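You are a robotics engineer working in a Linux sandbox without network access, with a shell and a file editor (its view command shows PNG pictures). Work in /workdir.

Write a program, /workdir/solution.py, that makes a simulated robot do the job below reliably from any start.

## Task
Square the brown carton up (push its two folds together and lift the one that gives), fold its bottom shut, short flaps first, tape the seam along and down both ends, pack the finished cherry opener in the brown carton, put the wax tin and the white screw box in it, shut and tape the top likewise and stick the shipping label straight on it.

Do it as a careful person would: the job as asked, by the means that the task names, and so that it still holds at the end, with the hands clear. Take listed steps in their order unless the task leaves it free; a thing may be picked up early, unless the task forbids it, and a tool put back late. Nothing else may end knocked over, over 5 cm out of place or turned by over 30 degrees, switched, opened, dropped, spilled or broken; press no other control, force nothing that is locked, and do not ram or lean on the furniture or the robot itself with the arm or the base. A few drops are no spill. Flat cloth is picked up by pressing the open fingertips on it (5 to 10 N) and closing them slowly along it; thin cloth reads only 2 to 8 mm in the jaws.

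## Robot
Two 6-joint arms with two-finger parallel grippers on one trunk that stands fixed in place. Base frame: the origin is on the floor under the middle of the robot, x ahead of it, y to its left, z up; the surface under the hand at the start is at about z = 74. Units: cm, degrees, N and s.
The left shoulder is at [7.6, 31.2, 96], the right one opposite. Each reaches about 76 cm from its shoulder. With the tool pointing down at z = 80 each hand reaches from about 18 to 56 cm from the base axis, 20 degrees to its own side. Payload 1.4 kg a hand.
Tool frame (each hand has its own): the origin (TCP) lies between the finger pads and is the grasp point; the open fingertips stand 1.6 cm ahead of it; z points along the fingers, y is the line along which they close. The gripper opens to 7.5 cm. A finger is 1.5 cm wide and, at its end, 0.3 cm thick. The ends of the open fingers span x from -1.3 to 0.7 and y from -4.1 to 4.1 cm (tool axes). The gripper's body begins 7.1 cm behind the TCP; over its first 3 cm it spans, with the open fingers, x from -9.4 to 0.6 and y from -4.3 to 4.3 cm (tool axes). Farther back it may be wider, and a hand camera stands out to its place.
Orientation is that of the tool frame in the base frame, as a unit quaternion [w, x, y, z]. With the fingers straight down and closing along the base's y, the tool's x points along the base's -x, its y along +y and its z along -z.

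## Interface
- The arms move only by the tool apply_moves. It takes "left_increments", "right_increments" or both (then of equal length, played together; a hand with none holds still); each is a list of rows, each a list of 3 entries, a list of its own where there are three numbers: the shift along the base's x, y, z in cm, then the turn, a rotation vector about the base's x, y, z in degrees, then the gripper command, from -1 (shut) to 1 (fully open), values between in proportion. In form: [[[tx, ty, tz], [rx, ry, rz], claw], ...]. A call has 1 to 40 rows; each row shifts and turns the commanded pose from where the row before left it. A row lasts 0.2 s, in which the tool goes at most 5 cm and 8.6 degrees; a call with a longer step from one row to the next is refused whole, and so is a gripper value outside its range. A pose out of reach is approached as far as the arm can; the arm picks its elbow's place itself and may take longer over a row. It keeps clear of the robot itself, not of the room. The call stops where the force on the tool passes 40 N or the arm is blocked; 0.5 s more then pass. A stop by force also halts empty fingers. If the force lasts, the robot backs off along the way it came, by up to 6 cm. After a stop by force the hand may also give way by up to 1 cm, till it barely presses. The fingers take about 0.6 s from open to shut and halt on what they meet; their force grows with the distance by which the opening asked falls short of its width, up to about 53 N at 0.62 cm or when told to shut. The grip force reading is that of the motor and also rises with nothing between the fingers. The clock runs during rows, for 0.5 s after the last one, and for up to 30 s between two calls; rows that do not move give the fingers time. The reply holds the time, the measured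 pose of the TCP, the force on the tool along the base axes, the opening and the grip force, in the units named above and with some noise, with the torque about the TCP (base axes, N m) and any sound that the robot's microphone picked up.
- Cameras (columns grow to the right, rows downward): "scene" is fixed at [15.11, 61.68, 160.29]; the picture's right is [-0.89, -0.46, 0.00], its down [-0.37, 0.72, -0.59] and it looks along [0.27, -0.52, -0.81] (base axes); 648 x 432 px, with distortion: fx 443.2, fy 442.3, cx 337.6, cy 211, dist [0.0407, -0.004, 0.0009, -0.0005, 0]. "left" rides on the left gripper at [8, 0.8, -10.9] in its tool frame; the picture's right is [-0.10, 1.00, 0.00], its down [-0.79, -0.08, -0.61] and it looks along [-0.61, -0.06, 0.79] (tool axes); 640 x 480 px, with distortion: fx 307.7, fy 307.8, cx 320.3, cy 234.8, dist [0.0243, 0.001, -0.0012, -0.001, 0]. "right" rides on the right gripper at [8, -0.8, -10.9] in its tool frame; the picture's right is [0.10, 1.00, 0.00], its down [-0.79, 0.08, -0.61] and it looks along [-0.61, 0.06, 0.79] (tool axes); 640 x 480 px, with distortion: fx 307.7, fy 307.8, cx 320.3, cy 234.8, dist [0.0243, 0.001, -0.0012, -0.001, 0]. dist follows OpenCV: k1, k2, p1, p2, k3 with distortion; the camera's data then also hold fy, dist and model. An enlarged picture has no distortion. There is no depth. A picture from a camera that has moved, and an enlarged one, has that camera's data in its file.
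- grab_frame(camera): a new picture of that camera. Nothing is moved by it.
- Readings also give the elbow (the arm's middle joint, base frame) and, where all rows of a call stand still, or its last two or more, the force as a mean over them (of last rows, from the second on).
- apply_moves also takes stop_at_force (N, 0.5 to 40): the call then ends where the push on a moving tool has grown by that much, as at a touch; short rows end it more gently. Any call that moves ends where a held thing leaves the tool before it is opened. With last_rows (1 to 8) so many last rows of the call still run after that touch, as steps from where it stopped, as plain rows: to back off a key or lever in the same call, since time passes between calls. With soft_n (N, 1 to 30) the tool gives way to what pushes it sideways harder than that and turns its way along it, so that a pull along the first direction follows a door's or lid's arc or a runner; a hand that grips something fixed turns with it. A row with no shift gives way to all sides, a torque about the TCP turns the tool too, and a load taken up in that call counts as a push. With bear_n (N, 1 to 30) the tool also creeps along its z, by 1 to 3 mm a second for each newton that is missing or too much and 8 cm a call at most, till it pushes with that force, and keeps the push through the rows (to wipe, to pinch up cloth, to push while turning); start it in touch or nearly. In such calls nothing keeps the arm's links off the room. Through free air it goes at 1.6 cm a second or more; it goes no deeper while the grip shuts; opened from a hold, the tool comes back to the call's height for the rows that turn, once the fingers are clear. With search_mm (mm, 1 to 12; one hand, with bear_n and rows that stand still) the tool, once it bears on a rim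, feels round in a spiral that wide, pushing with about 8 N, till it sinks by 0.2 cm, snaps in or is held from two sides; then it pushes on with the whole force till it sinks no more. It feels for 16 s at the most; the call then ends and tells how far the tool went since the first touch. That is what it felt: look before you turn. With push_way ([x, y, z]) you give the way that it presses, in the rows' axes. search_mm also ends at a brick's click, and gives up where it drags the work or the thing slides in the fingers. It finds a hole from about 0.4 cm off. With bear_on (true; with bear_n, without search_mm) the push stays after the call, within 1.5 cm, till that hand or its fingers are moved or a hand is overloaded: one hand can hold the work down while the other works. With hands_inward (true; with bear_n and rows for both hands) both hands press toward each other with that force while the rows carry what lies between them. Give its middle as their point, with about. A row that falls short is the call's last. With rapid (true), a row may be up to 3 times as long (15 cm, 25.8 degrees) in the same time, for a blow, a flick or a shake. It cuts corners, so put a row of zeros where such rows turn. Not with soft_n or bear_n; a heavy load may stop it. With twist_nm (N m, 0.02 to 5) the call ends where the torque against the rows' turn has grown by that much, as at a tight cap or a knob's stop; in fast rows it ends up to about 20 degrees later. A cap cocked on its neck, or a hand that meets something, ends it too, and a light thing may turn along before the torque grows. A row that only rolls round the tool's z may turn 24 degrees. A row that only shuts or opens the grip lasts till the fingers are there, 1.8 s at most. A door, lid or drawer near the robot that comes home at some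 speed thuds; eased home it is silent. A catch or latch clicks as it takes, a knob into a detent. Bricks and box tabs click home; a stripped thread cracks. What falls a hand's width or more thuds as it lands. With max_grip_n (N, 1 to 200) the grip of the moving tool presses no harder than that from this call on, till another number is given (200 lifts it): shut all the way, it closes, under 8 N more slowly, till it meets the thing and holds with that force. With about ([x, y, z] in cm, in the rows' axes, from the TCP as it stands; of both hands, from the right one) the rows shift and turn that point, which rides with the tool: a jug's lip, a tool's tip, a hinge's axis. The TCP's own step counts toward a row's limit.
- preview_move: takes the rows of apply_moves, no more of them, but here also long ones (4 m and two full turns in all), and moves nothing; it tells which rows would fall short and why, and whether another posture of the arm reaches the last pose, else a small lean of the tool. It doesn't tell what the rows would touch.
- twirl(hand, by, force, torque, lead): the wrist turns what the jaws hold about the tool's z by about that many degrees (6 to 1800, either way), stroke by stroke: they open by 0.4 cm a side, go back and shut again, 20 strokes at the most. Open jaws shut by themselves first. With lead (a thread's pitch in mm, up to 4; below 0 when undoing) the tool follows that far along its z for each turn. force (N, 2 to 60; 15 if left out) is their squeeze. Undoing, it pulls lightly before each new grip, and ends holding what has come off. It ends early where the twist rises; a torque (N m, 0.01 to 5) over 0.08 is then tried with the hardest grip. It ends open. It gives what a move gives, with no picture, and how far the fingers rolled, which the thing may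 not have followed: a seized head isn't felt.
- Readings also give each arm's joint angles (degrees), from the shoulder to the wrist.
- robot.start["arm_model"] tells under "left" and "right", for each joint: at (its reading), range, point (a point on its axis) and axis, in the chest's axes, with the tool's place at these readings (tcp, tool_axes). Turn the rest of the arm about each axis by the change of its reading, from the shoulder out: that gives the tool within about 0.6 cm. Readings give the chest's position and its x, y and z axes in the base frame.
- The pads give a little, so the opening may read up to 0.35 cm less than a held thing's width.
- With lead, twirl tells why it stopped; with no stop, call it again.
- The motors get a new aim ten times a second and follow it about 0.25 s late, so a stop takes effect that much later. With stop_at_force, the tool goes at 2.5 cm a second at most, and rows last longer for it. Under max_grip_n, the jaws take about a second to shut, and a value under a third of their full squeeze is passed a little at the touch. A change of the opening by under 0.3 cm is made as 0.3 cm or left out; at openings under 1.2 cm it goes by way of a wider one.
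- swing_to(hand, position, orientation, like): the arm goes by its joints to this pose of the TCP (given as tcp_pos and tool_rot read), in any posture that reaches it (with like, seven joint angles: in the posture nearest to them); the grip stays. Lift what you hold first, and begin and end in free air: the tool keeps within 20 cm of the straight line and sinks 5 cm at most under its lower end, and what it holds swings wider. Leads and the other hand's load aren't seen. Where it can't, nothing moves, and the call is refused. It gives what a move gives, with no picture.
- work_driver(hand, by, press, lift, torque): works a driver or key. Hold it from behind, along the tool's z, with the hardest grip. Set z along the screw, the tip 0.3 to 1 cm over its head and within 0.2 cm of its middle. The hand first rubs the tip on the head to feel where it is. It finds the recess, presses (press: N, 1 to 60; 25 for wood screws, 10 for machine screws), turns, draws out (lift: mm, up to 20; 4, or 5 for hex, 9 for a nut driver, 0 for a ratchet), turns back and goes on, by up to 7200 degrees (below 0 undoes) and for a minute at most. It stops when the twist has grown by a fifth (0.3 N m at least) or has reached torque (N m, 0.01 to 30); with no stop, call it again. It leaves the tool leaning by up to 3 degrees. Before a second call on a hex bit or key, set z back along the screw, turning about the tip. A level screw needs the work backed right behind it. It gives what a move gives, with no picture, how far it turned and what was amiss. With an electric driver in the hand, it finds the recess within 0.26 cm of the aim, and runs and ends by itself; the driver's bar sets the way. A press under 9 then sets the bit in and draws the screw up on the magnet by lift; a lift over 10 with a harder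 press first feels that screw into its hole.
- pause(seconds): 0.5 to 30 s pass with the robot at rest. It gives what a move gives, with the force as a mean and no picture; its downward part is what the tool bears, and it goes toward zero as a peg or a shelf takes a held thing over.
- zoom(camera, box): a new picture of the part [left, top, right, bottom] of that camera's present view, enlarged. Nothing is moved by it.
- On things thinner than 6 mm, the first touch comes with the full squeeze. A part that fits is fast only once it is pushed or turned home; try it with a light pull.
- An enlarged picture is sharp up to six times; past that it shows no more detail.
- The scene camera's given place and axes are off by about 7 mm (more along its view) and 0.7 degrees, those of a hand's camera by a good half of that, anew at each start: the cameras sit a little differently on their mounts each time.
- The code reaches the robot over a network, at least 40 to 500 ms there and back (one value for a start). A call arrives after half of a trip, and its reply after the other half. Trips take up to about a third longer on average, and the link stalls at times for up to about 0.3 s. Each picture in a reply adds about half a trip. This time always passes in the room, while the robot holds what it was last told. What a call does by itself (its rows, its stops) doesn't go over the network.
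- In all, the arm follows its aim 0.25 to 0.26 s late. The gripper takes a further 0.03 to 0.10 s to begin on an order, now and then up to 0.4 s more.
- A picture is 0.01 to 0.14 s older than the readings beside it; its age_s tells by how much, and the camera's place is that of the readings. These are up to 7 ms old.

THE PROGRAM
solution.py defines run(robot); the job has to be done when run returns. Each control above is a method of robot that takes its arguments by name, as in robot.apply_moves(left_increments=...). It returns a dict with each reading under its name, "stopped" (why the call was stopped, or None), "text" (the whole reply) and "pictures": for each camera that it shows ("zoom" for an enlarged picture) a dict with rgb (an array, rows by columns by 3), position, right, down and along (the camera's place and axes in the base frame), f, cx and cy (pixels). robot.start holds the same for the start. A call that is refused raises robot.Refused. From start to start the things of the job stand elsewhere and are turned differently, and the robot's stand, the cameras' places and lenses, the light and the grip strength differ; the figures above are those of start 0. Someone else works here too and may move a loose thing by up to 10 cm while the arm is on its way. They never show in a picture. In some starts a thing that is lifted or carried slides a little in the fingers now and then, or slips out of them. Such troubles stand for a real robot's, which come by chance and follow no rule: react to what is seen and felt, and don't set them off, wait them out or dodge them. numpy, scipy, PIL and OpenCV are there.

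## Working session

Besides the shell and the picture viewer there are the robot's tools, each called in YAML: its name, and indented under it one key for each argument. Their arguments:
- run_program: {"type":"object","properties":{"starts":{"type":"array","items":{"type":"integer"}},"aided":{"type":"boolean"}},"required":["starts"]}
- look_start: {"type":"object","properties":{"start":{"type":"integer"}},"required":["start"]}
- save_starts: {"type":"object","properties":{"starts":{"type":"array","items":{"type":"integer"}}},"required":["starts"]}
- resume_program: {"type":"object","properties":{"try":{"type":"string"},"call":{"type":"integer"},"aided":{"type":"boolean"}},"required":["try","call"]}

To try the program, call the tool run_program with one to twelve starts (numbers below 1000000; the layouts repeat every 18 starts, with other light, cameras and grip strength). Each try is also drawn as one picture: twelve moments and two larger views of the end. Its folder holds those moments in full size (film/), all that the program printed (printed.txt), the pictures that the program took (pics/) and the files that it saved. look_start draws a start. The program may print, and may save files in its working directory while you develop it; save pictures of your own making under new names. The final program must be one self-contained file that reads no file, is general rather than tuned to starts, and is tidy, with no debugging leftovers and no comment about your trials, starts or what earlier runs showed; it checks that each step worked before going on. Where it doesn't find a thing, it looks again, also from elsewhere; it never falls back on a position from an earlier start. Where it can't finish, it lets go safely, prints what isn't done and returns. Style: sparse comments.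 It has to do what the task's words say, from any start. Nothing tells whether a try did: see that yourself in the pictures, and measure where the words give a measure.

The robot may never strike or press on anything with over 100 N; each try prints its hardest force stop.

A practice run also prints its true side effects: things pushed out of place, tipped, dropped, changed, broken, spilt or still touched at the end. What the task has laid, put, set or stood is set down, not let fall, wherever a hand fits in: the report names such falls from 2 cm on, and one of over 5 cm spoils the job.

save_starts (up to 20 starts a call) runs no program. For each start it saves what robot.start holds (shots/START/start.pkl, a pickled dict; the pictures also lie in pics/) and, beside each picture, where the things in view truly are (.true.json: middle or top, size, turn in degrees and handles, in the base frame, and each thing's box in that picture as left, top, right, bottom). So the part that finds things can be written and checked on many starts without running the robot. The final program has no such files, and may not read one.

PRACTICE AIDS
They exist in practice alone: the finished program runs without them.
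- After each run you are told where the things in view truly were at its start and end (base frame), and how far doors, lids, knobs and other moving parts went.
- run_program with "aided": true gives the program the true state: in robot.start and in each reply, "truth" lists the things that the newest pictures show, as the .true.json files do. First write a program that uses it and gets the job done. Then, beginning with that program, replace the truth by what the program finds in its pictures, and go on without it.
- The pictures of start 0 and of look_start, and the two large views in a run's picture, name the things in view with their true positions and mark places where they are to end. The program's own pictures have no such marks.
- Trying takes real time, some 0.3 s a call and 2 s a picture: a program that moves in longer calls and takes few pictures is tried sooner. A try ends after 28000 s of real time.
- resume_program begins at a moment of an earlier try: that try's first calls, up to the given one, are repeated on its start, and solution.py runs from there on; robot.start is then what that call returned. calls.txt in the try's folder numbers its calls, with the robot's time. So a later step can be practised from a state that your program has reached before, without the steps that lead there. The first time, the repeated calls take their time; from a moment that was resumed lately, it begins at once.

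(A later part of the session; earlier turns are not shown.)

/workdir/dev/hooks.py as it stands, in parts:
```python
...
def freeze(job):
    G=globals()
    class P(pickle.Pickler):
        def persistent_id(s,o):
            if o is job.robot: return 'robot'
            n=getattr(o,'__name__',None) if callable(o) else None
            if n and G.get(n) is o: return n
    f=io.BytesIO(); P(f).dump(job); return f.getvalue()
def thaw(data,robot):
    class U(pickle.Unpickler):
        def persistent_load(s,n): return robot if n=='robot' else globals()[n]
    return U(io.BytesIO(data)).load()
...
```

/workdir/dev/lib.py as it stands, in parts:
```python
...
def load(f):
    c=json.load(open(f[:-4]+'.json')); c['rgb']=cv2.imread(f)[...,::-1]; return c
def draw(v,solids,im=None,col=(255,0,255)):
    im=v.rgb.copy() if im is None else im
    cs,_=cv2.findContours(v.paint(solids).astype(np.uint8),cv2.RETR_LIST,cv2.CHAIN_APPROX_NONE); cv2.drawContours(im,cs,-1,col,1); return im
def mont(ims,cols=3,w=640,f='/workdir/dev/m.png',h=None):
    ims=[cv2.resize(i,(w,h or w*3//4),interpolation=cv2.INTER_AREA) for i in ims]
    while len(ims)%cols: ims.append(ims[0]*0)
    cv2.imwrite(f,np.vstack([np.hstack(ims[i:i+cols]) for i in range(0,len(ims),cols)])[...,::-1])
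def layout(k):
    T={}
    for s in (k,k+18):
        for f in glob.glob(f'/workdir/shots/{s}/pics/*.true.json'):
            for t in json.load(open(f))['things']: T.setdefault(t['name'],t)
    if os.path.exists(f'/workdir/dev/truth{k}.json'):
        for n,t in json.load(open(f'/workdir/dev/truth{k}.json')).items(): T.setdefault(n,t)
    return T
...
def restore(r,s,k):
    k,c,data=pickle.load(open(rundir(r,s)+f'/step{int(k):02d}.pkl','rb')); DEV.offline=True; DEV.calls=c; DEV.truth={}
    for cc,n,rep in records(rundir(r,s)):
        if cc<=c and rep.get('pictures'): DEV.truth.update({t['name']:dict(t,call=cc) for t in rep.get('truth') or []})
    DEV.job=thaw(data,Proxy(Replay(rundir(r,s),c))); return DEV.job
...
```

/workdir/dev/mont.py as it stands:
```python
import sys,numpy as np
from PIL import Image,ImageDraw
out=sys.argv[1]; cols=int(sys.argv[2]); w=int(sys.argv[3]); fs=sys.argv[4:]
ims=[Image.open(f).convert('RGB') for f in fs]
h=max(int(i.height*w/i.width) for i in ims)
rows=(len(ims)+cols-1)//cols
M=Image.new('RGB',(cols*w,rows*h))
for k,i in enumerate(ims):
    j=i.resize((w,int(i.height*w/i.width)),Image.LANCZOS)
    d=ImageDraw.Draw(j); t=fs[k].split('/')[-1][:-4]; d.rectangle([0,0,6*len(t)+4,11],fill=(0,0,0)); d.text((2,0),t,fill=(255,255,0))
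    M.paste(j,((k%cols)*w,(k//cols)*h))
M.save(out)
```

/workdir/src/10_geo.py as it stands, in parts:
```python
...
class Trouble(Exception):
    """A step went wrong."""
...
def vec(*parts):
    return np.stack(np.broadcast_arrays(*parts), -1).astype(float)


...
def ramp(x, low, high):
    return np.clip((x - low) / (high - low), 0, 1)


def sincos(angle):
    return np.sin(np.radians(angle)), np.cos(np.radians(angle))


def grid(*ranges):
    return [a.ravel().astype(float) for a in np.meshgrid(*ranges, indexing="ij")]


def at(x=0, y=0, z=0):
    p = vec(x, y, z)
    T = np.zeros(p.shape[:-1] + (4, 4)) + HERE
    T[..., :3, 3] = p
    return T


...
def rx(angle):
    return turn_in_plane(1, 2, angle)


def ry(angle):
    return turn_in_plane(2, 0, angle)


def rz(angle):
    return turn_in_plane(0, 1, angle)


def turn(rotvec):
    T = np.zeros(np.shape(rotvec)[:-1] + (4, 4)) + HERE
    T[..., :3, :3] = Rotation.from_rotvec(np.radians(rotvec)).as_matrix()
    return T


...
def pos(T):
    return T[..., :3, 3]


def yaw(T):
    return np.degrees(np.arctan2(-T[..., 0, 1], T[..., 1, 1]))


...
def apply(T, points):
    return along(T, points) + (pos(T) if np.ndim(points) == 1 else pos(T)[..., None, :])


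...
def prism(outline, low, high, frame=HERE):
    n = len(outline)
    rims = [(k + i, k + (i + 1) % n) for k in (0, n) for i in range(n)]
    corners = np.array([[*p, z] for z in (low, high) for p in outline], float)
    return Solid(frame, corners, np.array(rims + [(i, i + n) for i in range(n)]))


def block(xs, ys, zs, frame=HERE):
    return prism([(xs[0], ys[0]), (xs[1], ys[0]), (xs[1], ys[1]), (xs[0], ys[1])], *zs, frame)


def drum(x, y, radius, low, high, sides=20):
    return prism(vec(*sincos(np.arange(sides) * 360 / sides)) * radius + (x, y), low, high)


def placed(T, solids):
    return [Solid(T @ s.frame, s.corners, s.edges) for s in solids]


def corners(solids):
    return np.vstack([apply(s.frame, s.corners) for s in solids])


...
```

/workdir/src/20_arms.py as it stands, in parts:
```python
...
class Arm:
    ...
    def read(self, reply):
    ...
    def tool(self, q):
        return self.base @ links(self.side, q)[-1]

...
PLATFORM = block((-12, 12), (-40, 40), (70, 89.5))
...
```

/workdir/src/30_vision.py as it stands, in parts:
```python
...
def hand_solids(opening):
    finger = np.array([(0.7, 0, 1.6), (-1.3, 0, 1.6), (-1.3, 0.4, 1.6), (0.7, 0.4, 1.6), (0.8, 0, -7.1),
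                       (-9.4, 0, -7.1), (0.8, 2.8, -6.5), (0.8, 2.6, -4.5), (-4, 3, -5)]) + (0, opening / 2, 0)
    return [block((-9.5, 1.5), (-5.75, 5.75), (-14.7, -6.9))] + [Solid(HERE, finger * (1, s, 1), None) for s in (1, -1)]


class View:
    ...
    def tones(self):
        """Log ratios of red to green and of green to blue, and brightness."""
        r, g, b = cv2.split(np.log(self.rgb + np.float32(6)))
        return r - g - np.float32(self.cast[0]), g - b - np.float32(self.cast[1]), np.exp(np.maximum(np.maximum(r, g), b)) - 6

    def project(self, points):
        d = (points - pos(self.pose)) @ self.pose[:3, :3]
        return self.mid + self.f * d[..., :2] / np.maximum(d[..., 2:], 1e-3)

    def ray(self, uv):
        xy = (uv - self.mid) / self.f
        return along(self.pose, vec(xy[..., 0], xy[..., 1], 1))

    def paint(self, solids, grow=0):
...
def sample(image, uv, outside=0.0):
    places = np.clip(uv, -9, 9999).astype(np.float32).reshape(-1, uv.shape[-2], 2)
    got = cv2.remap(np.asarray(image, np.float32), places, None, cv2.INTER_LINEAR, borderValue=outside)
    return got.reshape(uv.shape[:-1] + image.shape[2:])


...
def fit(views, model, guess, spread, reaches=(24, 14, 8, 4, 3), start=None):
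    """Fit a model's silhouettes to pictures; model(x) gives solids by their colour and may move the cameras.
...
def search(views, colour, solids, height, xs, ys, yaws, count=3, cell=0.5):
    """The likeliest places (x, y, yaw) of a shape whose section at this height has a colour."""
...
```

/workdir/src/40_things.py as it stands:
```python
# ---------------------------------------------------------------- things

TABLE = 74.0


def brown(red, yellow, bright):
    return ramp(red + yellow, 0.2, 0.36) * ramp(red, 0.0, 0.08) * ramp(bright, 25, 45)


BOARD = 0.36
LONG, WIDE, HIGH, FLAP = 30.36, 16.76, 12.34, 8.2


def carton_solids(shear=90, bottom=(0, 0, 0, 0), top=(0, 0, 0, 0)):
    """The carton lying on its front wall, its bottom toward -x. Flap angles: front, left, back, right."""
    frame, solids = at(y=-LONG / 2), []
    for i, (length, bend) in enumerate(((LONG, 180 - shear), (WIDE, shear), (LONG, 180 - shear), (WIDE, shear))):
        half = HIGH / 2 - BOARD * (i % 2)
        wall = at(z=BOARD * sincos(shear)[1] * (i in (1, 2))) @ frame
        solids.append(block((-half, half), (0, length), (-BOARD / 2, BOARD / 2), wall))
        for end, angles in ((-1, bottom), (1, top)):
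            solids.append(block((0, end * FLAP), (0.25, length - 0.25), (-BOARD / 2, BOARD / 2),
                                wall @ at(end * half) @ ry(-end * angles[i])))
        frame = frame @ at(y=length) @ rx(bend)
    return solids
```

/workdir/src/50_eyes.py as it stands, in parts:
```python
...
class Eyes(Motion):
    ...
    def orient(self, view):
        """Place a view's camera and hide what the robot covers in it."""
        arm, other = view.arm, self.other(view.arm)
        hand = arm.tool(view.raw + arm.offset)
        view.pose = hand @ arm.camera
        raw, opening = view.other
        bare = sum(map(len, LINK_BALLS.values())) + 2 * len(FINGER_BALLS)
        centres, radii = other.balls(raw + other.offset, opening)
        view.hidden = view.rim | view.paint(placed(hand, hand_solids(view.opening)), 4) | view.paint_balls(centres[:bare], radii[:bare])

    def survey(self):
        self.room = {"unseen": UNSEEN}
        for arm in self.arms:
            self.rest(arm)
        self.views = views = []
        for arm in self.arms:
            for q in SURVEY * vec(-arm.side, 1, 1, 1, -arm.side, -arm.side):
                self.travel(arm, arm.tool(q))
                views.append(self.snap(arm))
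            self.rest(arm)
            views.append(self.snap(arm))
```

View /workdir/dev/m.png

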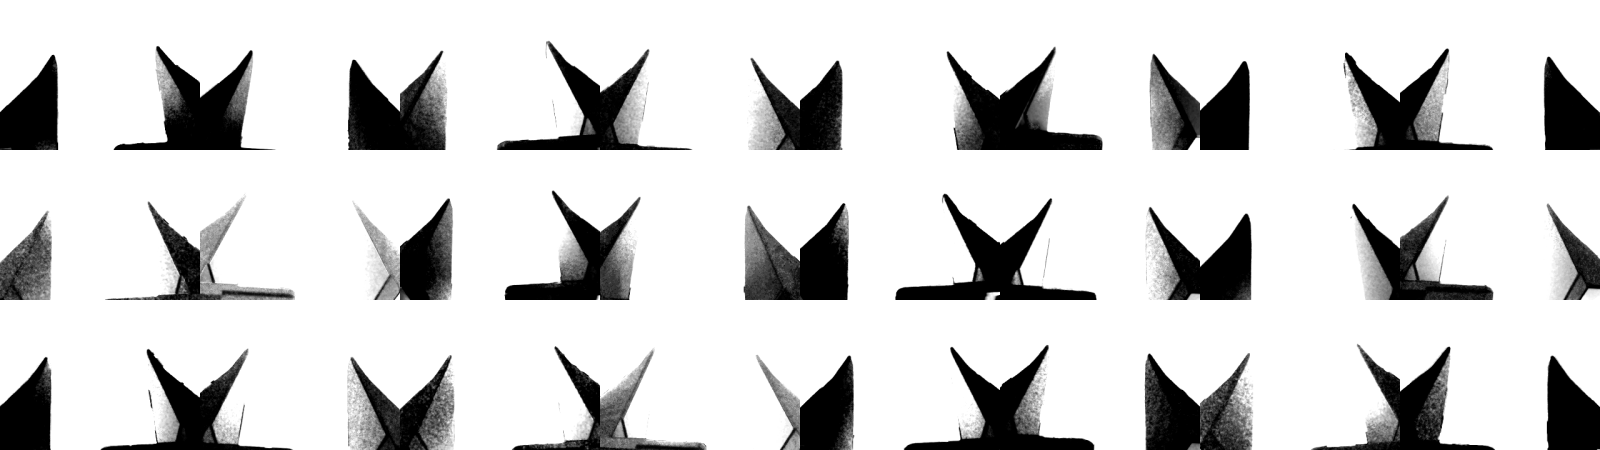

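```bash
cd /workdir/src; python3 - <<'E'
s=open('50_eyes.py').read()
s=s.replace('''    def survey(self):''','''    def find_fingertips(self, arm, views):
        """Set the camera's colour cast by the grey gripper, and its place by the two open fingertips."""
        arm.cast += np.median([[tone[420:, 250:390].mean() for tone in view.tones()[:2]] for view in views], 0)
        light = np.sort([view.rgb.max(2) for view in views], 0)[-3:].mean(0)
        view, tips = views[0], vec(0.35, [-4, 4], 1.6)
        view.pose, rays = arm.camera, []
        for u, v in view.project(tips).astype(int):
            patch = light[v - 50:v + 50, u - 60:u + 60]
            dark = patch < (np.percentile(patch, 2) + np.percentile(patch, 50)) / 2
            _, parts = cv2.connectedComponents(cv2.morphologyEx(dark.astype(np.uint8), cv2.MORPH_OPEN, np.ones((3, 3))))
            finger = np.argwhere(parts == np.bincount(parts[-1], dark[-1]).argmax())[:, ::-1]
            rays.append(view.ray(finger[finger[:, 1] < finger[:, 1].min() + 3].mean(0) + (u - 60, v - 50)))
        depths = np.linalg.lstsq(vec(-rays[0], rays[1]), tips[1] - tips[0], rcond=None)[0]
        moved = (tips - rays * depths[:, None]).mean(0) - pos(arm.camera)
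        if norm(moved) < 2:
            arm.camera = at(*moved) @ arm.camera
        self.orient(view)

    def calibrate(self, views):
        """Find the flat carton, and with it how each arm and camera truly stands."""
        for arm in self.arms:
            self.find_fingertips(arm, [view for view in views if view.arm is arm])
        for view in views:
            self.orient(view)
        flat, cameras = carton_solids(FLAT), [arm.camera for arm in self.arms]

        def model(x):
            for arm, camera, own in zip(self.arms, cameras, x[3:].reshape(2, -1)):
                arm.offset, arm.base, arm.camera = own[:6].copy(), at(*own[6:9]), turn(own[9:12]) @ camera @ at(z=own[12])
            for view in views:
                view.pose = view.arm.tool(view.raw + view.arm.offset) @ view.arm.camera
            return {brown: placed(on_table(x) @ at(z=BOARD / 2), flat)}

        place = search(views, brown, flat, TABLE, (5, 90), (-60, 50), np.arange(-44, 45, 4), 1, 1.0)[0]
        spread = np.r_[4, 4, 5, np.tile([2] * 6 + [0.8] * 3 + [0.5] * 3 + [0.15], 2)]
        x, match = fit(views, model, np.r_[place, np.zeros(26)], spread, (48, 36, 24, 14, 8, 5, 4))
        if match < 0.6:
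            raise Trouble("the flat carton was not found")
        for view in views:
            self.orient(view)
        return x, match

    def survey(self):''')
open('50_eyes.py','w').write(s)
s=open('40_things.py').read()
s=s.replace('''BOARD = 0.36
''','''def on_table(x):
    return at(x[0], x[1], TABLE) @ rz(x[2])


BOARD, FLAT = 0.36, 2
''')
open('40_things.py','w').write(s)
E
cd ../dev; cat > t.py <<'E'
from lib import *
ims=[]
np.set_printoptions(precision=1,formatter={'float':lambda x:f'{x:4.1f}'})
for s in (0,1,2,3,4,5,7,10,11,13,15,16):
    j=restore(48,s,1); V=j.views; T=layout(s); c=T['brown carton']; t0=time.time(); c0=[a.camera for a in j.arms]
    x,m=j.calibrate(V)
    print(s,x[:3]-(*c['centre'][:2],c['yaw']+90),round(m,2),round(time.time()-t0,1),x[3:16],x[16:],*[pos(a.camera)-pos(k) for a,k in zip(j.arms,c0)])
    j.x=x; open(f'/tmp/cal{s}.pkl','wb').write(freeze(j))
    Y,X=np.meshgrid(np.arange(65,-65,-.25),np.arange(100,2.5,-.25)); S=[]
    for v in V:
        uv=v.project(vec(X,Y,74.5)); a=sample(v.rgb,uv); a[sample(v.hidden,uv,1.)>0]=np.nan; S.append(a)
    ims.append(np.nan_to_num(np.nanmean(S,0)).astype(np.uint8))
mont(ims,4,480)
E
./py t.py 2>/dev/null
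```

```text
0 [ 0.3 -1.0 -1.2] 1.0 1.5 [-2.3  0.0 -0.0 -4.9  1.3  3.7 -0.5  0.3  0.3 -0.2  0.6  0.2 -0.1] [-0.7  0.5 -1.6  3.9 -2.0 -2.4  0.5 -0.2 -0.7 -0.1 -0.0 -0.2 -0.3] [ 0.0 -0.3 -0.3] [ 0.6 -0.3 -0.2]
1 [-0.9  0.0 -0.6] 0.84 1.4 [-0.5  0.5  0.1  1.1 -0.3  1.2  0.1  0.7  0.0  0.0  0.5  0.1 -0.0] [ 0.5 -0.4  0.5  1.6 -1.1 -0.8  0.0 -0.6 -0.2 -0.4  0.4 -0.2 -0.0] [-0.8  0.5 -0.1] [ 0.1 -0.0 -0.1]
2 [-0.2  0.3 -0.3] 0.96 1.3 [-1.1 -0.0  0.3 -0.0  2.6 -1.6 -0.0  0.6  0.1 -0.3  0.6 -0.1 -0.1] [ 0.6  0.7 -1.3  1.0  0.5 -1.2  0.0 -0.7 -0.3 -0.3  0.1  0.0 -0.2] [-0.4  0.6  0.7] [ 0.4 -0.4 -1.0]
3 [-1.3  0.2 -0.0] 0.86 1.3 [-0.2  0.4  0.1  2.8  0.3  0.7  0.2  0.7 -0.3  0.1  0.6  0.1 -0.0] [ 1.1  0.9 -0.3  2.0 -0.5  1.2 -0.1 -0.7  0.0 -0.4 -0.1 -0.0 -0.2] [ 0.6  0.4 -0.3] [ 0.5 -0.0 -0.4]
4 [-0.4  0.0  0.2] 1.0 1.2 [-0.2  0.5  1.2 -2.1 -0.5  0.3 -0.1  0.7  0.5  0.5  0.4  0.1 -0.1] [-0.2  1.1 -0.4  1.0  1.0  1.3  0.2 -0.7  0.2 -0.1 -0.0  0.3 -0.2] [ 0.5  0.5 -0.4] [-0.3  0.0 -0.3]
5 [-1.0 -0.0  0.1] 1.0 1.2 [-0.6  0.6  0.7  0.5 -0.2 -2.6 -0.0  0.8  0.7  0.1  0.1 -0.4 -0.2] [-0.2 -0.2  0.8  1.6  1.2  1.4  0.1 -0.8  0.0  0.2  0.1  0.1 -0.1] [-0.2 -0.1 -0.5] [-0.2  0.5  0.4]
7 [-1.2 -0.0 -0.5] 0.99 1.3 [-0.6  1.1  1.2 -0.9 -0.7  2.9 -0.1  0.6  0.8 -0.2  0.4  0.1 -0.1] [-0.2  0.4  0.2  3.1  0.8 -0.9  0.2 -0.6 -0.2 -0.0 -0.0  0.1 -0.1] [ 0.1  0.4 -0.7] [ 0.5 -0.1 -0.7]
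10 [-1.5  0.4  1.8] 0.98 1.3 [ 0.6 -0.0  0.9  4.9  0.8 -0.4  0.3  0.4 -0.4 -0.1  0.1  0.1 -0.0] [ 1.0  0.3  0.6 -0.2  1.1  3.4 -0.2 -0.5  0.1 -0.1  0.1  0.3 -0.3] [ 0.4  0.1  0.6] [ 0.4  0.1 -1.0]
11 [ 0.3  0.5  0.7] 0.93 1.3 [ 0.1  0.0  0.5 -0.4  2.7  0.2  0.1  0.2  0.2  0.4  0.5 -0.1 -0.0] [ 1.0  0.6 -0.2 -2.3 -1.5  1.3 -0.1 -0.3  0.5 -0.4  0.2  0.0 -0.1] [ 0.3  0.4 -0.3] [ 0.1 -0.1 -0.1]
13 [ 0.8 -0.3 -0.1] 0.99 1.3 [ 0.5 -0.0  0.4 -2.9 -2.2  4.7  0.0  0.1  0.0 -0.3  0.4  0.1  0.0] [ 0.0  1.1 -0.6 -2.4 -1.4 -1.9 -0.1 -0.1  0.5 -0.4  0.4 -0.1 -0.2] [-0.3 -0.2 -0.1] [ 0.1 -0.5 -0.5]
15 [-0.2  0.6  0.4] 0.97 1.3 [ 0.8 -0.1 -0.6  2.1 -0.4 -2.2  0.3  0.8 -0.5  0.2  0.3 -0.4 -0.2] [ 0.4 -0.2 -0.1 -1.8  1.6  0.9 -0.3 -0.9 -0.1 -0.4  0.1  0.2 -0.1] [ 0.1  0.0 -0.5] [ 0.1  0.1 -0.5]
16 [-0.8 -0.7 -1.5] 0.98 1.3 [-0.3 -0.4  0.7 -1.2 -2.9 -2.1 -0.3  1.0 -0.2  0.4  0.3 -0.2 -0.1] [-1.8  0.5  0.3  3.1  2.7  3.1  0.4 -1.0  0.0  0.0 -0.1  0.3 -0.3] [-0.4 -0.1  0.1] [ 0.4 -0.0 -0.3]
```

View /workdir/dev/m.png

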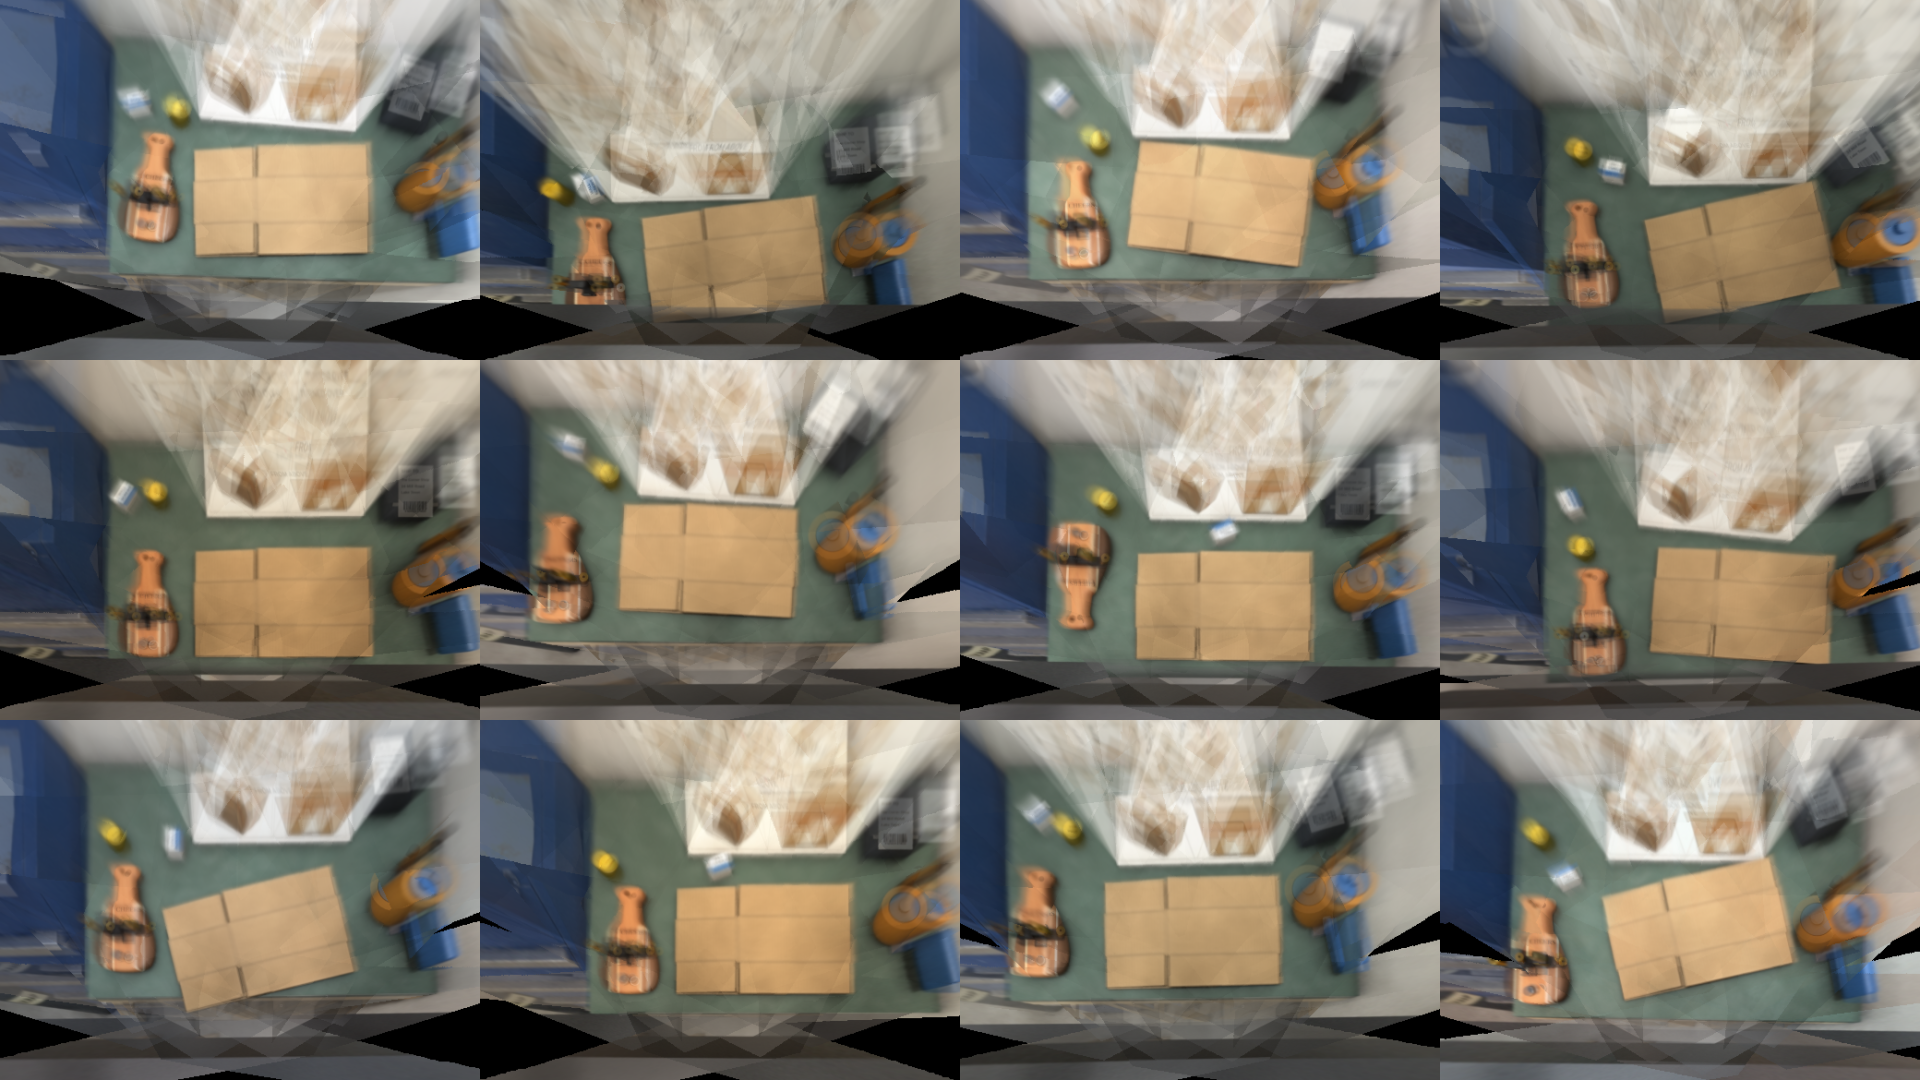

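```bash
cd /workdir/dev; cat > t.py <<'E'
from lib import *
np.set_printoptions(precision=2,formatter={'float':lambda x:f'{x:5.2f}'})
X=[];ims=[]
for s in (0,2,4,5,7,10,11,13,15,16,1):
    j=thaw(open(f'/tmp/cal{s}.pkl','rb').read(),None); V=j.views; cams=[a.camera for a in j.arms]
    def model(x):
        global LONG,FLAP,WIDE
        for arm,camera,own in zip(j.arms,cams,x[3:29].reshape(2,-1)): arm.offset,arm.base,arm.camera=own[:6].copy(),at(*own[6:9]),at(*(x[32:35] if arm.side>0 else x[35:38]))@turn(own[9:12])@camera
        for v in V: v.pose=v.arm.tool(v.raw+v.arm.offset)@v.arm.camera; v.f=307.7*(1+x[31]/100)
        WIDE=16.76+x[29]; FLAP=8.2+x[30]
        return {brown:placed(on_table(x)@at(z=BOARD/2),carton_solids(2))}
    if s==1:
        for v in V:
            if v.paint([PLATFORM]).mean()>.08: ims.append(draw(v,[PLATFORM]))
        break
    g=np.r_[j.x[:3],np.zeros(35)]; st=np.r_[j.x,np.zeros(9)]; st[12:16]=0; st[25:29]=0
    x,m=fit(V,model,g,np.r_[4,4,5,np.tile([2]*6+[.3]*3+[.5]*3+[0],2),.5,.5,1,[.3]*6],(6,4,3,3),start=st)
    X.append(np.r_[x[10]-x[23],x[29:]]); print(s,round(m,2),X[-1])
print(np.mean(X,0),np.std(X,0))
WIDE=16.76;FLAP=8.2
j=thaw(open(f'/tmp/cal4.pkl','rb').read(),None)
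ims=ims[:3]+[draw(v,placed(on_table(j.x)@at(z=BOARD/2),carton_solids(2))) for v in j.views[::2]]
mont(ims,4,480)
E
./py t.py
```

```text
0 0.93 [ 0.24  0.00  0.00 -0.44  0.08  0.08  0.04 -0.04 -0.01 -0.10]
2 0.9 [ 0.75  0.00  0.00 -0.52  0.17 -0.03  0.09  0.18 -0.05 -0.01]
4 0.96 [ 1.08  0.00  0.00 -0.48  0.01 -0.03  0.01  0.05 -0.21 -0.14]
5 0.96 [ 1.22  0.00  0.00 -0.56  0.08  0.07  0.04  0.14  0.02  0.03]
7 0.98 [ 0.95  0.00  0.00 -0.40  0.16  0.00 -0.00 -0.01 -0.10 -0.07]
10 0.96 [ 0.81  0.00  0.00 -0.39 -0.10 -0.11 -0.07  0.11  0.03  0.06]
11 0.91 [ 0.26  0.00  0.00 -0.83 -0.01  0.08  0.20  0.05  0.03 -0.08]
13 0.98 [ 0.12  0.00  0.00 -0.45 -0.03  0.04  0.18  0.22  0.05  0.14]
15 0.92 [ 1.05  0.00  0.00 -0.63  0.16  0.11  0.00  0.10 -0.11  0.04]
16 0.97 [ 1.28  0.00  0.00 -0.53  0.17  0.11  0.12  0.24  0.02 -0.00]
[ 0.78  0.00  0.00 -0.52  0.07  0.03  0.06  0.10 -0.03 -0.01] [ 0.40  0.00  0.00  0.12  0.09  0.07  0.08  0.09  0.08  0.08]
```

View /workdir/dev/m.png

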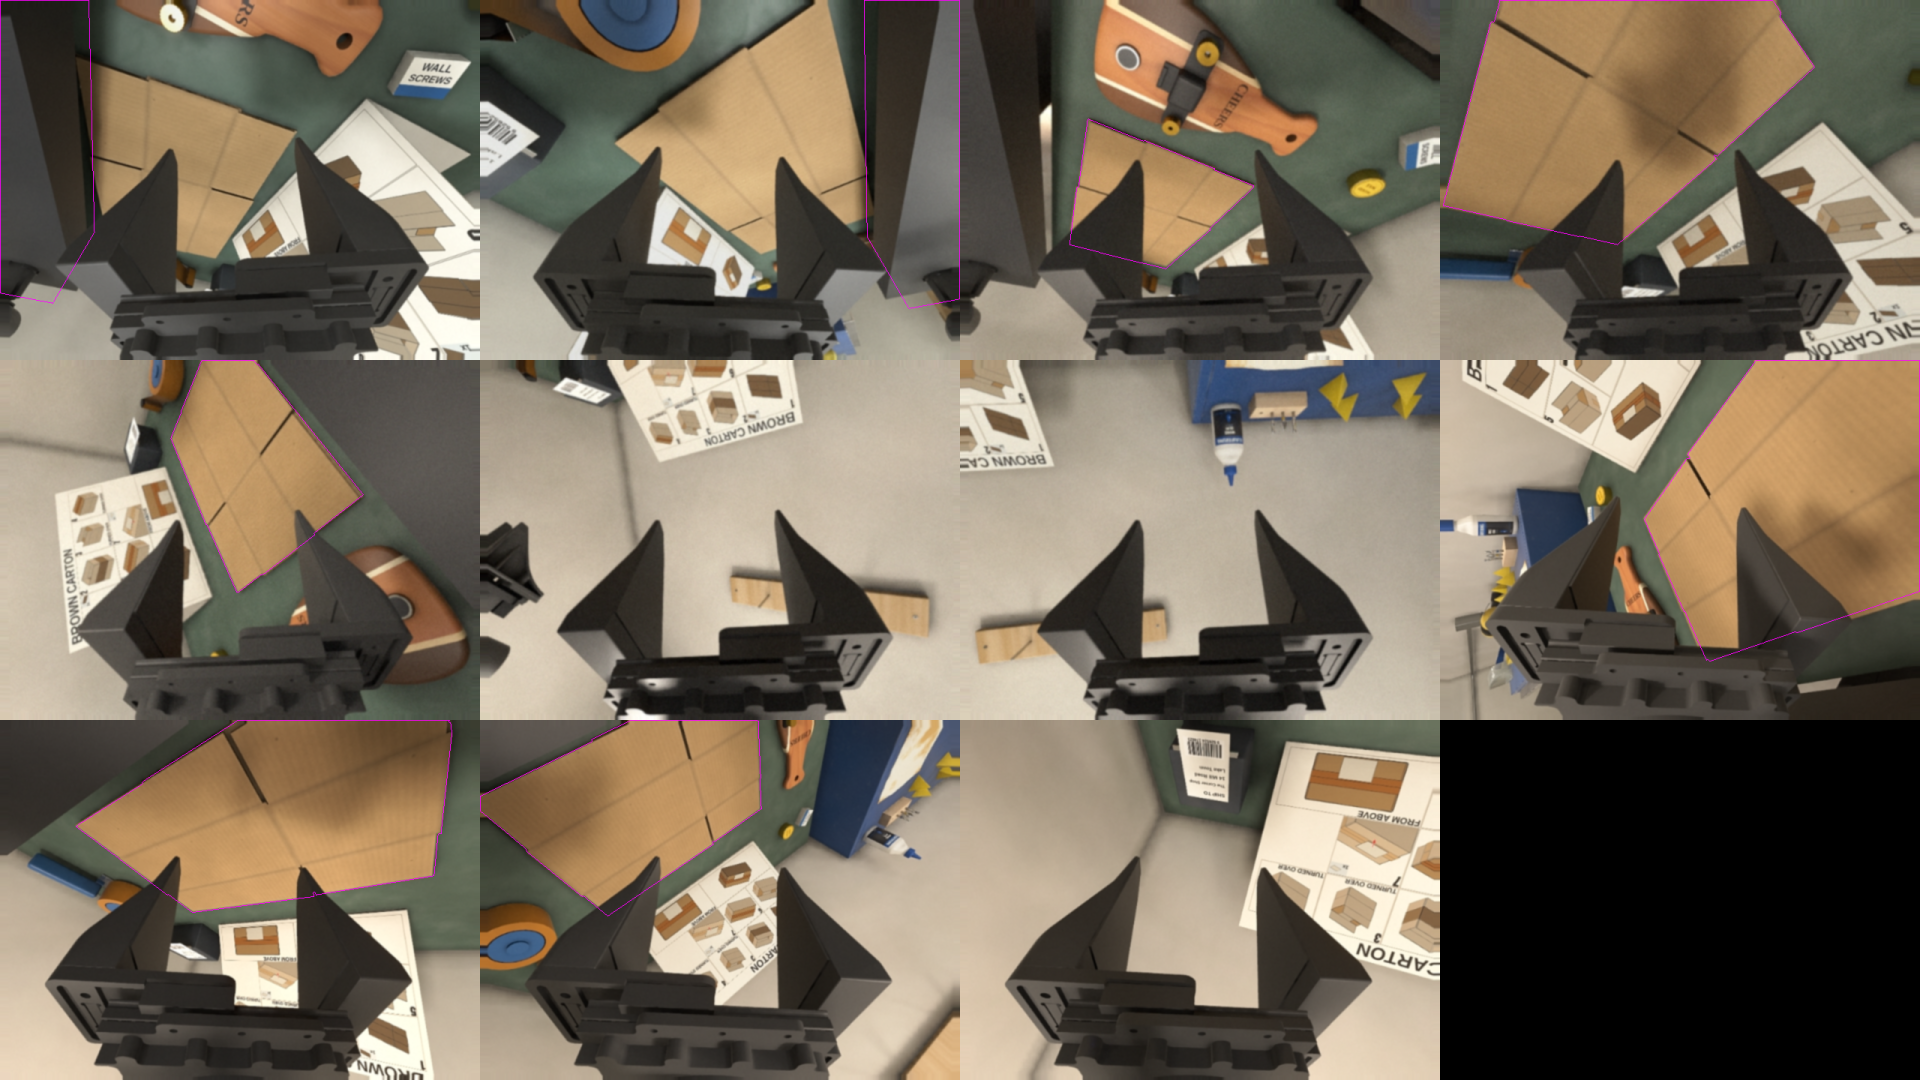

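```bash
cd /workdir/dev; sed -i 's/^from lib import \*/from lib import *; import lib/; s/WIDE=16.76+x\[29\]; FLAP=8.2+x\[30\]/lib.WIDE=16.76+x[29]; lib.FLAP=8.2+x[30]/; s/,.5,.5,1,\[.3\]\*6/,.5,.5,0,[.3]*6/' t.py; ./py t.py | tail -6; grep -h "fold" ../runs/01[0-3]*/printed.txt | head -3; python3 -c "
import json
for t in json.load(open('truth4.json')).values(): print({k:v for k,v in t.items() if k in ('name','centre','size','pivot','foot_top_z','yaw')})" | grep -v "top flap"
```

```text
10 0.96 [ 0.79 -0.56 -0.04  0.00 -0.07 -0.14 -0.06  0.15  0.02  0.06]
11 0.94 [ 0.04 -0.64 -0.08  0.00  0.05  0.02  0.20 -0.02  0.01  0.17]
13 0.98 [ 0.01 -0.41 -0.14  0.00 -0.02  0.05  0.15  0.12  0.06  0.21]
15 0.94 [ 0.78 -0.45 -0.00  0.00  0.19  0.08 -0.06  0.19 -0.11  0.01]
16 0.96 [ 0.88 -0.58 -0.12  0.00  0.14  0.09  0.11  0.35  0.03 -0.17]
[ 0.54 -0.49 -0.06  0.00  0.10  0.00  0.03  0.14 -0.00  0.02] [ 0.34  0.14  0.10  0.00  0.10  0.08  0.10  0.10  0.05  0.14]
      fold [40.1, -14.3, 85.7] 178.0 tipR [ 39.9 -13.6  85.7] [  4.  51. -86.] tipL [39.9 30.5 74.1] [  2.7 -47.7 -87.9]
      fold [40.2, -14.0, 85.7] 177.9 tipR [ 40.1 -13.3  85.7] [  4.  52. -85.] tipL [40.  30.7 74.2] [  2.6 -48.  -87.7]
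      fold [39.7, -7.8, 88.3] 122.4 tipR [ 40.2 -12.1  86. ] [  5.  54. -84.] tipL [40.  30.8 74.2] [  2.5 -48.9 -87.2]
{'name': 'brown carton', 'centre': [34.5, -2.8, 74.2], 'size': [30.0, 12.1, 0.4], 'yaw': -90.0, 'foot_top_z': [74.0, 74.3]}
{'name': 'finished cherry opener', 'centre': [34.0, 24.0, 76.0], 'size': [28.0, 14.6, 4.1], 'yaw': 180.0, 'foot_top_z': [74.0, 78.1]}
{'name': 'brown carton inside', 'size': [28.8, 15.3], 'yaw': -90.0}
{'name': 'wax tin', 'centre': [63.1, 22.3, 75.1], 'size': [5.0, 5.0, 2.2], 'yaw': -179.0, 'foot_top_z': [74.0, 76.2]}
{'name': 'white screw box', 'centre': [62.8, 30.7, 75.0], 'size': [5.5, 4.0, 2.0], 'yaw': -32.0, 'foot_top_z': [74.0, 76.0]}
{'name': 'shipping label', 'centre': [59.5, -44.0, 81.5], 'size': [7.6, 11.4, 0.0], 'yaw': -90.0, 'foot_top_z': [81.4, 81.6]}
{'name': 'wax rag', 'centre': [48.5, 54.3, 90.1]}
{'name': 'brown carton back wall', 'centre': [34.5, -19.2, 75.1], 'pivot': [34.5, -34.2, 74.9]}
{'name': 'brown carton back bottom flap', 'centre': [24.2, -19.2, 75.1], 'pivot': [28.4, -19.2, 75.1]}
{'name': 'brown carton front bottom flap', 'centre': [24.2, -2.8, 74.2], 'pivot': [28.4, -2.8, 74.2]}
{'name': 'brown carton left wall', 'centre': [34.5, 4.0, 74.9], 'pivot': [34.5, -4.2, 75.0]}
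{'name': 'brown carton left bottom flap', 'centre': [24.6, 4.0, 74.9], 'pivot': [28.8, 4.0, 74.9]}
{'name': 'disc magnet', 'centre': [48.6, 79.6, 90.6], 'size': [2.2, 2.2, 0.4], 'yaw': 0.0, 'foot_top_z': [90.4, 90.8]}
{'name': 'blue tape gun', 'centre': [35.4, -47.6, 76.9], 'size': [30.7, 12.5, 5.8], 'yaw': 10.0, 'foot_top_z': [74.0, 79.8]}
{'name': 'leaflet', 'centre': [67.9, -12.0, 87.3], 'size': [42.0, 19.3, 26.5], 'yaw': -90.0, 'foot_top_z': [74.0, 100.5]}
{'name': 'glue bottle', 'centre': [71.8, 47.0, 98.7], 'size': [6.6, 4.2, 17.5], 'yaw': -90.0, 'foot_top_z': [90.0, 107.5]}
{'name': 'ball-nose bit', 'centre': [68.8, 56.3, 94.1], 'size': [0.6, 0.6, 6.6], 'yaw': 0.0, 'foot_top_z': [90.8, 97.4]}
{'name': 'v-groove bit', 'centre': [68.8, 58.7, 93.9], 'size': [1.3, 1.3, 6.3], 'yaw': 0.0, 'foot_top_z': [90.8, 97.1]}
{'name': 'bit block', 'centre': [68.8, 57.5, 91.5], 'size': [11.0, 4.4, 3.0], 'yaw': -90.0, 'foot_top_z': [90.0, 93.0]}
{'name': 'end mill', 'centre': [68.8, 61.1, 94.1], 'size': [0.6, 0.6, 6.6], 'yaw': 0.0, 'foot_top_z': [90.8, 97.4]}
{'name': 'painting pyramid', 'centre': [64.0, 68.3, 92.5], 'size': [5.0, 5.7, 5.0], 'yaw': 75.0, 'foot_top_z': [90.0, 95.0]}
{'name': 'brown carton right wall', 'centre': [34.5, -26.0, 74.5], 'pivot': [34.5, -17.8, 74.3]}
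{'name': 'label feeder', 'centre': [62.1, -44.0, 77.7], 'size': [12.0, 11.8, 7.5], 'yaw': -90.0, 'foot_top_z': [74.0, 81.5]}
```

```bash
cd /workdir/src; python3 - <<'E'
s=open('40_things.py').read()
s=s[:s.index('BOARD, FLAT')]+'''BOARD, FLAT = 0.36, 2
LONG, WIDE, HIGH, FLAP = 30.0, 16.4, 12.1, 8.3
LYING = WIDE / 2 + BOARD


def carton_solids(shear=90, bottom=(0, 0, 0, 0), top=(0, 0, 0, 0)):
    """The carton about its middle, front wall toward -z, bottom toward -x. Flap angles: front, left, back, right."""
    wall, solids = at(0, -LONG / 2, -WIDE / 2), []
    for i, (length, bend) in enumerate(((LONG, 180 - shear), (WIDE, shear)) * 2):
        half = HIGH / 2 - BOARD * (i % 2)
        solids.append(block((-HIGH / 2, HIGH / 2), (-0.1, length + 0.1), (-BOARD, 0), wall))
        for end, angles in ((-1, bottom), (1, top)):
            solids.append(block((0, end * FLAP), (0.15, length - 0.15), (-BOARD / 2, BOARD / 2),
                                wall @ at(end * half, 0, -BOARD / 2) @ ry(-end * angles[i])))
        wall = wall @ at(y=length) @ rx(bend)
    return solids


'''
open('40_things.py','w').write(s)
s=open('50_eyes.py').read()
s=s.replace("at(z=BOARD / 2), flat","at(z=LYING), flat").replace("placed(hand, hand_solids(view.opening)), 4)","placed(hand, hand_solids(view.opening)) + [PLATFORM], 4)")
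s=s.replace("turn(own[9:12]) @ camera @ at(z=own[12])","turn(own[9:]) @ camera").replace("[0.8] * 3 + [0.5] * 3 + [0.15]","[0.5] * 6").replace("np.zeros(26)","np.zeros(24)")
open('50_eyes.py','w').write(s)
E
cd ../dev; cat > t.py <<'E'
from lib import *
np.set_printoptions(precision=2,formatter={'float':lambda x:f'{x:5.2f}'})
ST={}
for s in (0,1,2,3,4,5,7,10,11,13,15,16):
    j=restore(48,s,1); V=j.views=[v for i,v in enumerate(j.views) if i%9 not in(6,8)]; T=layout(s); c=T['brown carton']
    x,m=j.calibrate(V); j.x=x; j.G=G=on_table(x)@inv(on_table((*c['centre'][:2],c['yaw']+90))); open(f'/tmp/cal{s}.pkl','wb').write(freeze(j)); print(s,round(m,2),pos(G@at(40))[:2]-(40,0),round(yaw(G),1),end='; ')
    def F(n): return G@on_table((*T[n]['centre'][:2],T[n]['yaw']))
    g=F('blue tape gun'); a=np.arange(0,360,30); tb=g@rz(-10)
    P={'card':apply(F('brown carton'),vec(*grid(range(-12,28,3),range(-12,13,3)),1)),'cherry':apply(F('finished cherry opener'),vec(*grid([-9,-8,-7,-6,-5,12],[-1,0,1]),1.9)),
     'walnut':apply(F('finished cherry opener'),vec(*grid([7,8,9],[-6.3,6.3]),1.9)),'oside':apply(F('finished cherry opener'),vec(*grid([7,8,9],[-7.1,7.1]),1)),'tin':apply(F('wax tin'),vec(*sincos(a),1)*2.1),'tinside':apply(F('wax tin'),vec(*sincos(a),.45)*2.3),
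     'box':apply(F('white screw box'),vec(*grid([-2.2,-1,0,1,2.2],[-1.5,-.5,.5,1.5]),2)),'label':apply(F('shipping label'),vec(*grid([-3.3,3.3],range(-5,6)),7.5)),'labelin':apply(F('shipping label'),vec(*grid([-2,0,2],range(-5,6)),7.5)),
     'feeder':apply(F('shipping label'),vec(*grid([-5,5],range(-2,6)),6)),'orange':apply(g,vec(*sincos(a),0)*4.8+(3.5,.85,5.4)),'handle':apply(g,vec(np.arange(-14,-4),-1.65,3.5)),'hub':apply(g,vec(*sincos(a),0)*2.5+(3.5,.85,5.6)),
     'table':apply(tb,np.vstack([vec(-18.5,np.arange(0,80,3),0),vec(40,np.arange(66,82,2),0),vec(np.arange(-15,40,4),82.5,0)])),'chest':apply(tb,vec(*grid(range(5,40,5),[84.2],[3,8,13]))),'wall':apply(tb,vec(*grid(range(0,40,5),[-10.5],[10,15,20]))),
     'leaf':apply(F('leaflet'),vec(np.arange(-20,21,2),-9.3,.6))}
    for v in V:
        t=np.dstack(v.tones())
        for n,p in P.items():
            uv=v.project(p); ST.setdefault(n,{}).setdefault((s,v.arm.name),[]).append(sample(t,uv)[sample(v.hidden,uv,1.)==0])
print()
for n,d in ST.items():
    A=[np.vstack(a) for a in d.values()]; A=[a for a in A if len(a)>5]; M=np.array([np.median(a,0) for a in A]); A=np.vstack(A)
    print(f'{n:8s} r',np.percentile(A[:,0],[3,15,50,85,97]),'y',np.percentile(A[:,1],[3,15,50,85,97]),'b',np.percentile(A[:,2],[3,15,50,97]).round().astype(int),'sd',M.std(0)[:2])
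E
./py t.py
```

```text
0 0.97 [ 0.24 -1.35] -1.9; 1 0.85 [-0.94 -0.25] -0.5; 2 0.97 [-0.24  0.12] -0.4; 3 0.87 [-1.27  0.16] -0.0; 4 0.99 [-0.44 -0.16] -0.1; 5 0.99 [-1.04 -0.30] 0.1; 7 0.99 [-1.36 -0.29] -0.7; 10 0.98 [-1.54  0.95] 2.2; 11 0.94 [ 0.32  0.52] 0.7; 13 0.98 [ 0.69 -0.37] -0.1; 15 0.98 [-0.07  0.52] 0.7; 16 0.96 [-0.78 -0.77] -1.7; 
card     r [ 0.15  0.17  0.18  0.19  0.21] y [ 0.26  0.27  0.30  0.32  0.34] b [128 164 199 252] sd [ 0.01  0.02]
cherry   r [ 0.20  0.31  0.36  0.38  0.40] y [ 0.30  0.35  0.39  0.42  0.44] b [167 198 221 255] sd [ 0.04  0.02]
walnut   r [ 0.08  0.17  0.27  0.31  0.33] y [ 0.07  0.14  0.21  0.26  0.29] b [ 78  94 121 186] sd [ 0.04  0.03]
oside    r [-0.10  0.05  0.24  0.29  0.32] y [ 0.07  0.14  0.22  0.31  0.35] b [ 35  46  79 159] sd [ 0.05  0.05]
tin      r [-0.11 -0.01  0.10  0.16  0.19] y [ 0.14  0.38  0.70  0.96  1.11] b [ 85 121 191 252] sd [ 0.05  0.13]
tinside  r [-0.12 -0.01  0.09  0.15  0.20] y [ 0.13  0.44  0.86  1.04  1.20] b [ 58  71 108 253] sd [ 0.03  0.11]
box      r [-0.49 -0.25 -0.05 -0.01  0.01] y [-0.39 -0.22 -0.02  0.02  0.06] b [110 152 200 252] sd [ 0.04  0.02]
label    r [-0.06 -0.03 -0.02  0.01  0.02] y [-0.05 -0.03 -0.01  0.01  0.04] b [121 179 222 255] sd [ 0.02  0.02]
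labelin  r [-0.06 -0.03 -0.01  0.01  0.02] y [-0.05 -0.03 -0.01  0.01  0.04] b [140 192 231 255] sd [ 0.02  0.02]
feeder   r [-0.08 -0.06 -0.03 -0.00  0.01] y [-0.09 -0.07 -0.03  0.01  0.03] b [ 45  58 130 255] sd [ 0.02  0.02]
orange   r [ 0.12  0.22  0.32  0.37  0.39] y [ 0.16  0.28  0.52  0.68  0.75] b [126 149 180 230] sd [ 0.03  0.10]
handle   r [-0.57 -0.53 -0.47 -0.40 -0.34] y [-0.43 -0.41 -0.39 -0.37 -0.35] b [ 73  90 110 210] sd [ 0.05  0.02]
hub      r [-0.46 -0.43 -0.35 -0.11  0.17] y [-0.43 -0.40 -0.35 -0.22  0.12] b [110 125 149 195] sd [ 0.07  0.04]
table    r [-0.18 -0.16 -0.14 -0.03  0.18] y [-0.02  0.06  0.09  0.11  0.28] b [ 66  85 105 209] sd [ 0.03  0.01]
chest    r [-0.42 -0.39 -0.31 -0.14  0.02] y [-0.45 -0.43 -0.39 -0.05  0.10] b [ 52  65  81 124] sd [ 0.09  0.18]
wall     r [ 0.01  0.01  0.02  0.03  0.04] y [ 0.03  0.04  0.05  0.06  0.07] b [145 158 181 220] sd [ 0.01  0.01]
leaf     r [-0.03 -0.01  0.01  0.02  0.03] y [-0.00  0.01  0.03  0.05  0.06] b [167 195 221 254] sd [ 0.01  0.01]
```

```bash
cd /workdir/src; python3 - <<'E'
s=open('40_things.py').read()
s=s.replace('''def on_table''','''def green(red, yellow, bright):
    return ramp(-red, 0.03, 0.09) * ramp(yellow - red, 0.08, 0.16) * ramp(yellow, -0.08, 0)


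def blue(red, yellow, bright):
    return ramp(-red - yellow, 0.25, 0.5) * ramp(-yellow, 0.05, 0.2)


def orange(red, yellow, bright):
    return ramp(yellow, 0.38, 0.5) * ramp(red, 0.16, 0.24)


def lemon(red, yellow, bright):
    return ramp(yellow - 2 * np.abs(red), 0.05, 0.25) * ramp(yellow, 0.25, 0.45)


def white(red, yellow, bright):
    return ramp(-np.abs(red) - np.abs(yellow), -0.24, -0.14) * ramp(bright, 105, 165)


def white_or_blue(red, yellow, bright):
    return (1 - green(red, yellow, bright)) * ramp(-red - yellow, -0.25, -0.12) * ramp(bright + 60 * np.minimum(yellow, 0), 55, 85)


def on_table''')
s+='''# The gun's frame: origin in the roller, x from the handle to the roller, z away from the side plate.
GUN_RISE, HANDLE_Y = 2.9, 3.45
GUN = {blue: [block((-29.45, -16.8), (2.35, 4.55), (-2, 2))],
       orange: [drum(-10.6, 5.95, 5.4, -2.4, 2.4), drum(0, 0, 1.2, -2.4, 2.4, 10)]}

OPENER_SIDE = np.array([(-13.9, 3), (-13, 5.5), (-11, 6.6), (-8, 7.25), (-5, 7), (-2, 6.3), (1, 5.1), (3.5, 3.9),
                        (5.3, 2.55), (10, 2.45), (11.5, 3.3), (13, 3.1), (13.8, 2)])
OPENER = [prism(np.vstack([part, part[::-1] * (1, -1)]), 0, 1.9) for part in (OPENER_SIDE[:9], OPENER_SIDE[8:10], OPENER_SIDE[9:])]
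LABEL_RISE = 7.5
LEAFLET_SHEET = block((0, 0.3), (-21, 21), (0, 29.7), ry(27))

Kind = namedtuple("Kind", "looks height yaws")
KINDS = {
    "opener": Kind({brown: OPENER}, 1.5, np.arange(0, 360, 6)),
    "tin": Kind({lemon: [drum(0, 0, 2.5, 0, 2.2)]}, 1.5, [0]),
    "box": Kind({white_or_blue: [block((-2.75, 2.75), (-2, 2), (0, 2))]}, 1.5, np.arange(0, 180, 15)),
    "label": Kind({white: [block((-5.7, 5.7), (-3.8, 3.8), (LABEL_RISE, LABEL_RISE + 0.02))]}, LABEL_RISE, np.arange(-84, 91, 6)),
}


'''
open('40_things.py','w').write(s)
E
cd ../dev; cat >> lib.py <<'E'
def crop(v,solids,pad=1.25,out=400,over=None):
    uv=v.project(corners(solids)); c=(uv.min(0)+uv.max(0))/2; k=min(8,out/((uv.max(0)-uv.min(0))*(1,4/3)).max()/pad)
    import copy; w=copy.copy(v); o=vec(out/2,out*3/8)-c*k
    w.rgb=cv2.warpAffine(v.rgb,np.array([[k,0,o[0]],[0,k,o[1]]]),(out,out*3//4)); w.f=v.f*k; w.mid=v.mid*k+o; w.rim=w.rgb[...,0]>0; im=None
    for s,col in zip([solids] if over is None else over,[(255,0,255),(0,255,0),(255,0,0),(0,255,255)]*9): im=draw(w,s,im,col)
    return w.rgb if im is None else im
def visible(v,solids): return (sample(v.hidden,v.project(corners(solids)),1.)==0).mean()
def cal(s): return thaw(open(f'/tmp/cal{s}.pkl','rb').read(),None)
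STARTS=(0,1,2,3,4,5,7,10,11,13,15,16)
E
cat > t.py <<'E'
from lib import *
ims=[]
for s in (1,5,16,15):
    j=cal(s); T=layout(s)
    def F(n): return j.G@on_table((*T[n]['centre'][:2],T[n]['yaw']))
    g=F('blue tape gun')@at(14.1,-5.1,2.9); P=[placed(g,x) for x in GUN.values()]; A=sum(P,[])
    for v in sorted(j.views,key=lambda v:-visible(v,A)/norm(pos(v.pose)-pos(g)))[:3]: ims.append(crop(v,A,over=P,out=480))
mont(ims,4,480)
E
./py t.py; python3 mont.py /tmp/m2.png 4 480 $(ls ../runs/045*/s*.png | sed -n '1p;7p;8p') $(ls ../runs/015*/s*.png ../runs/016*/s*.png | head -5)
```

```text
(no output)
```

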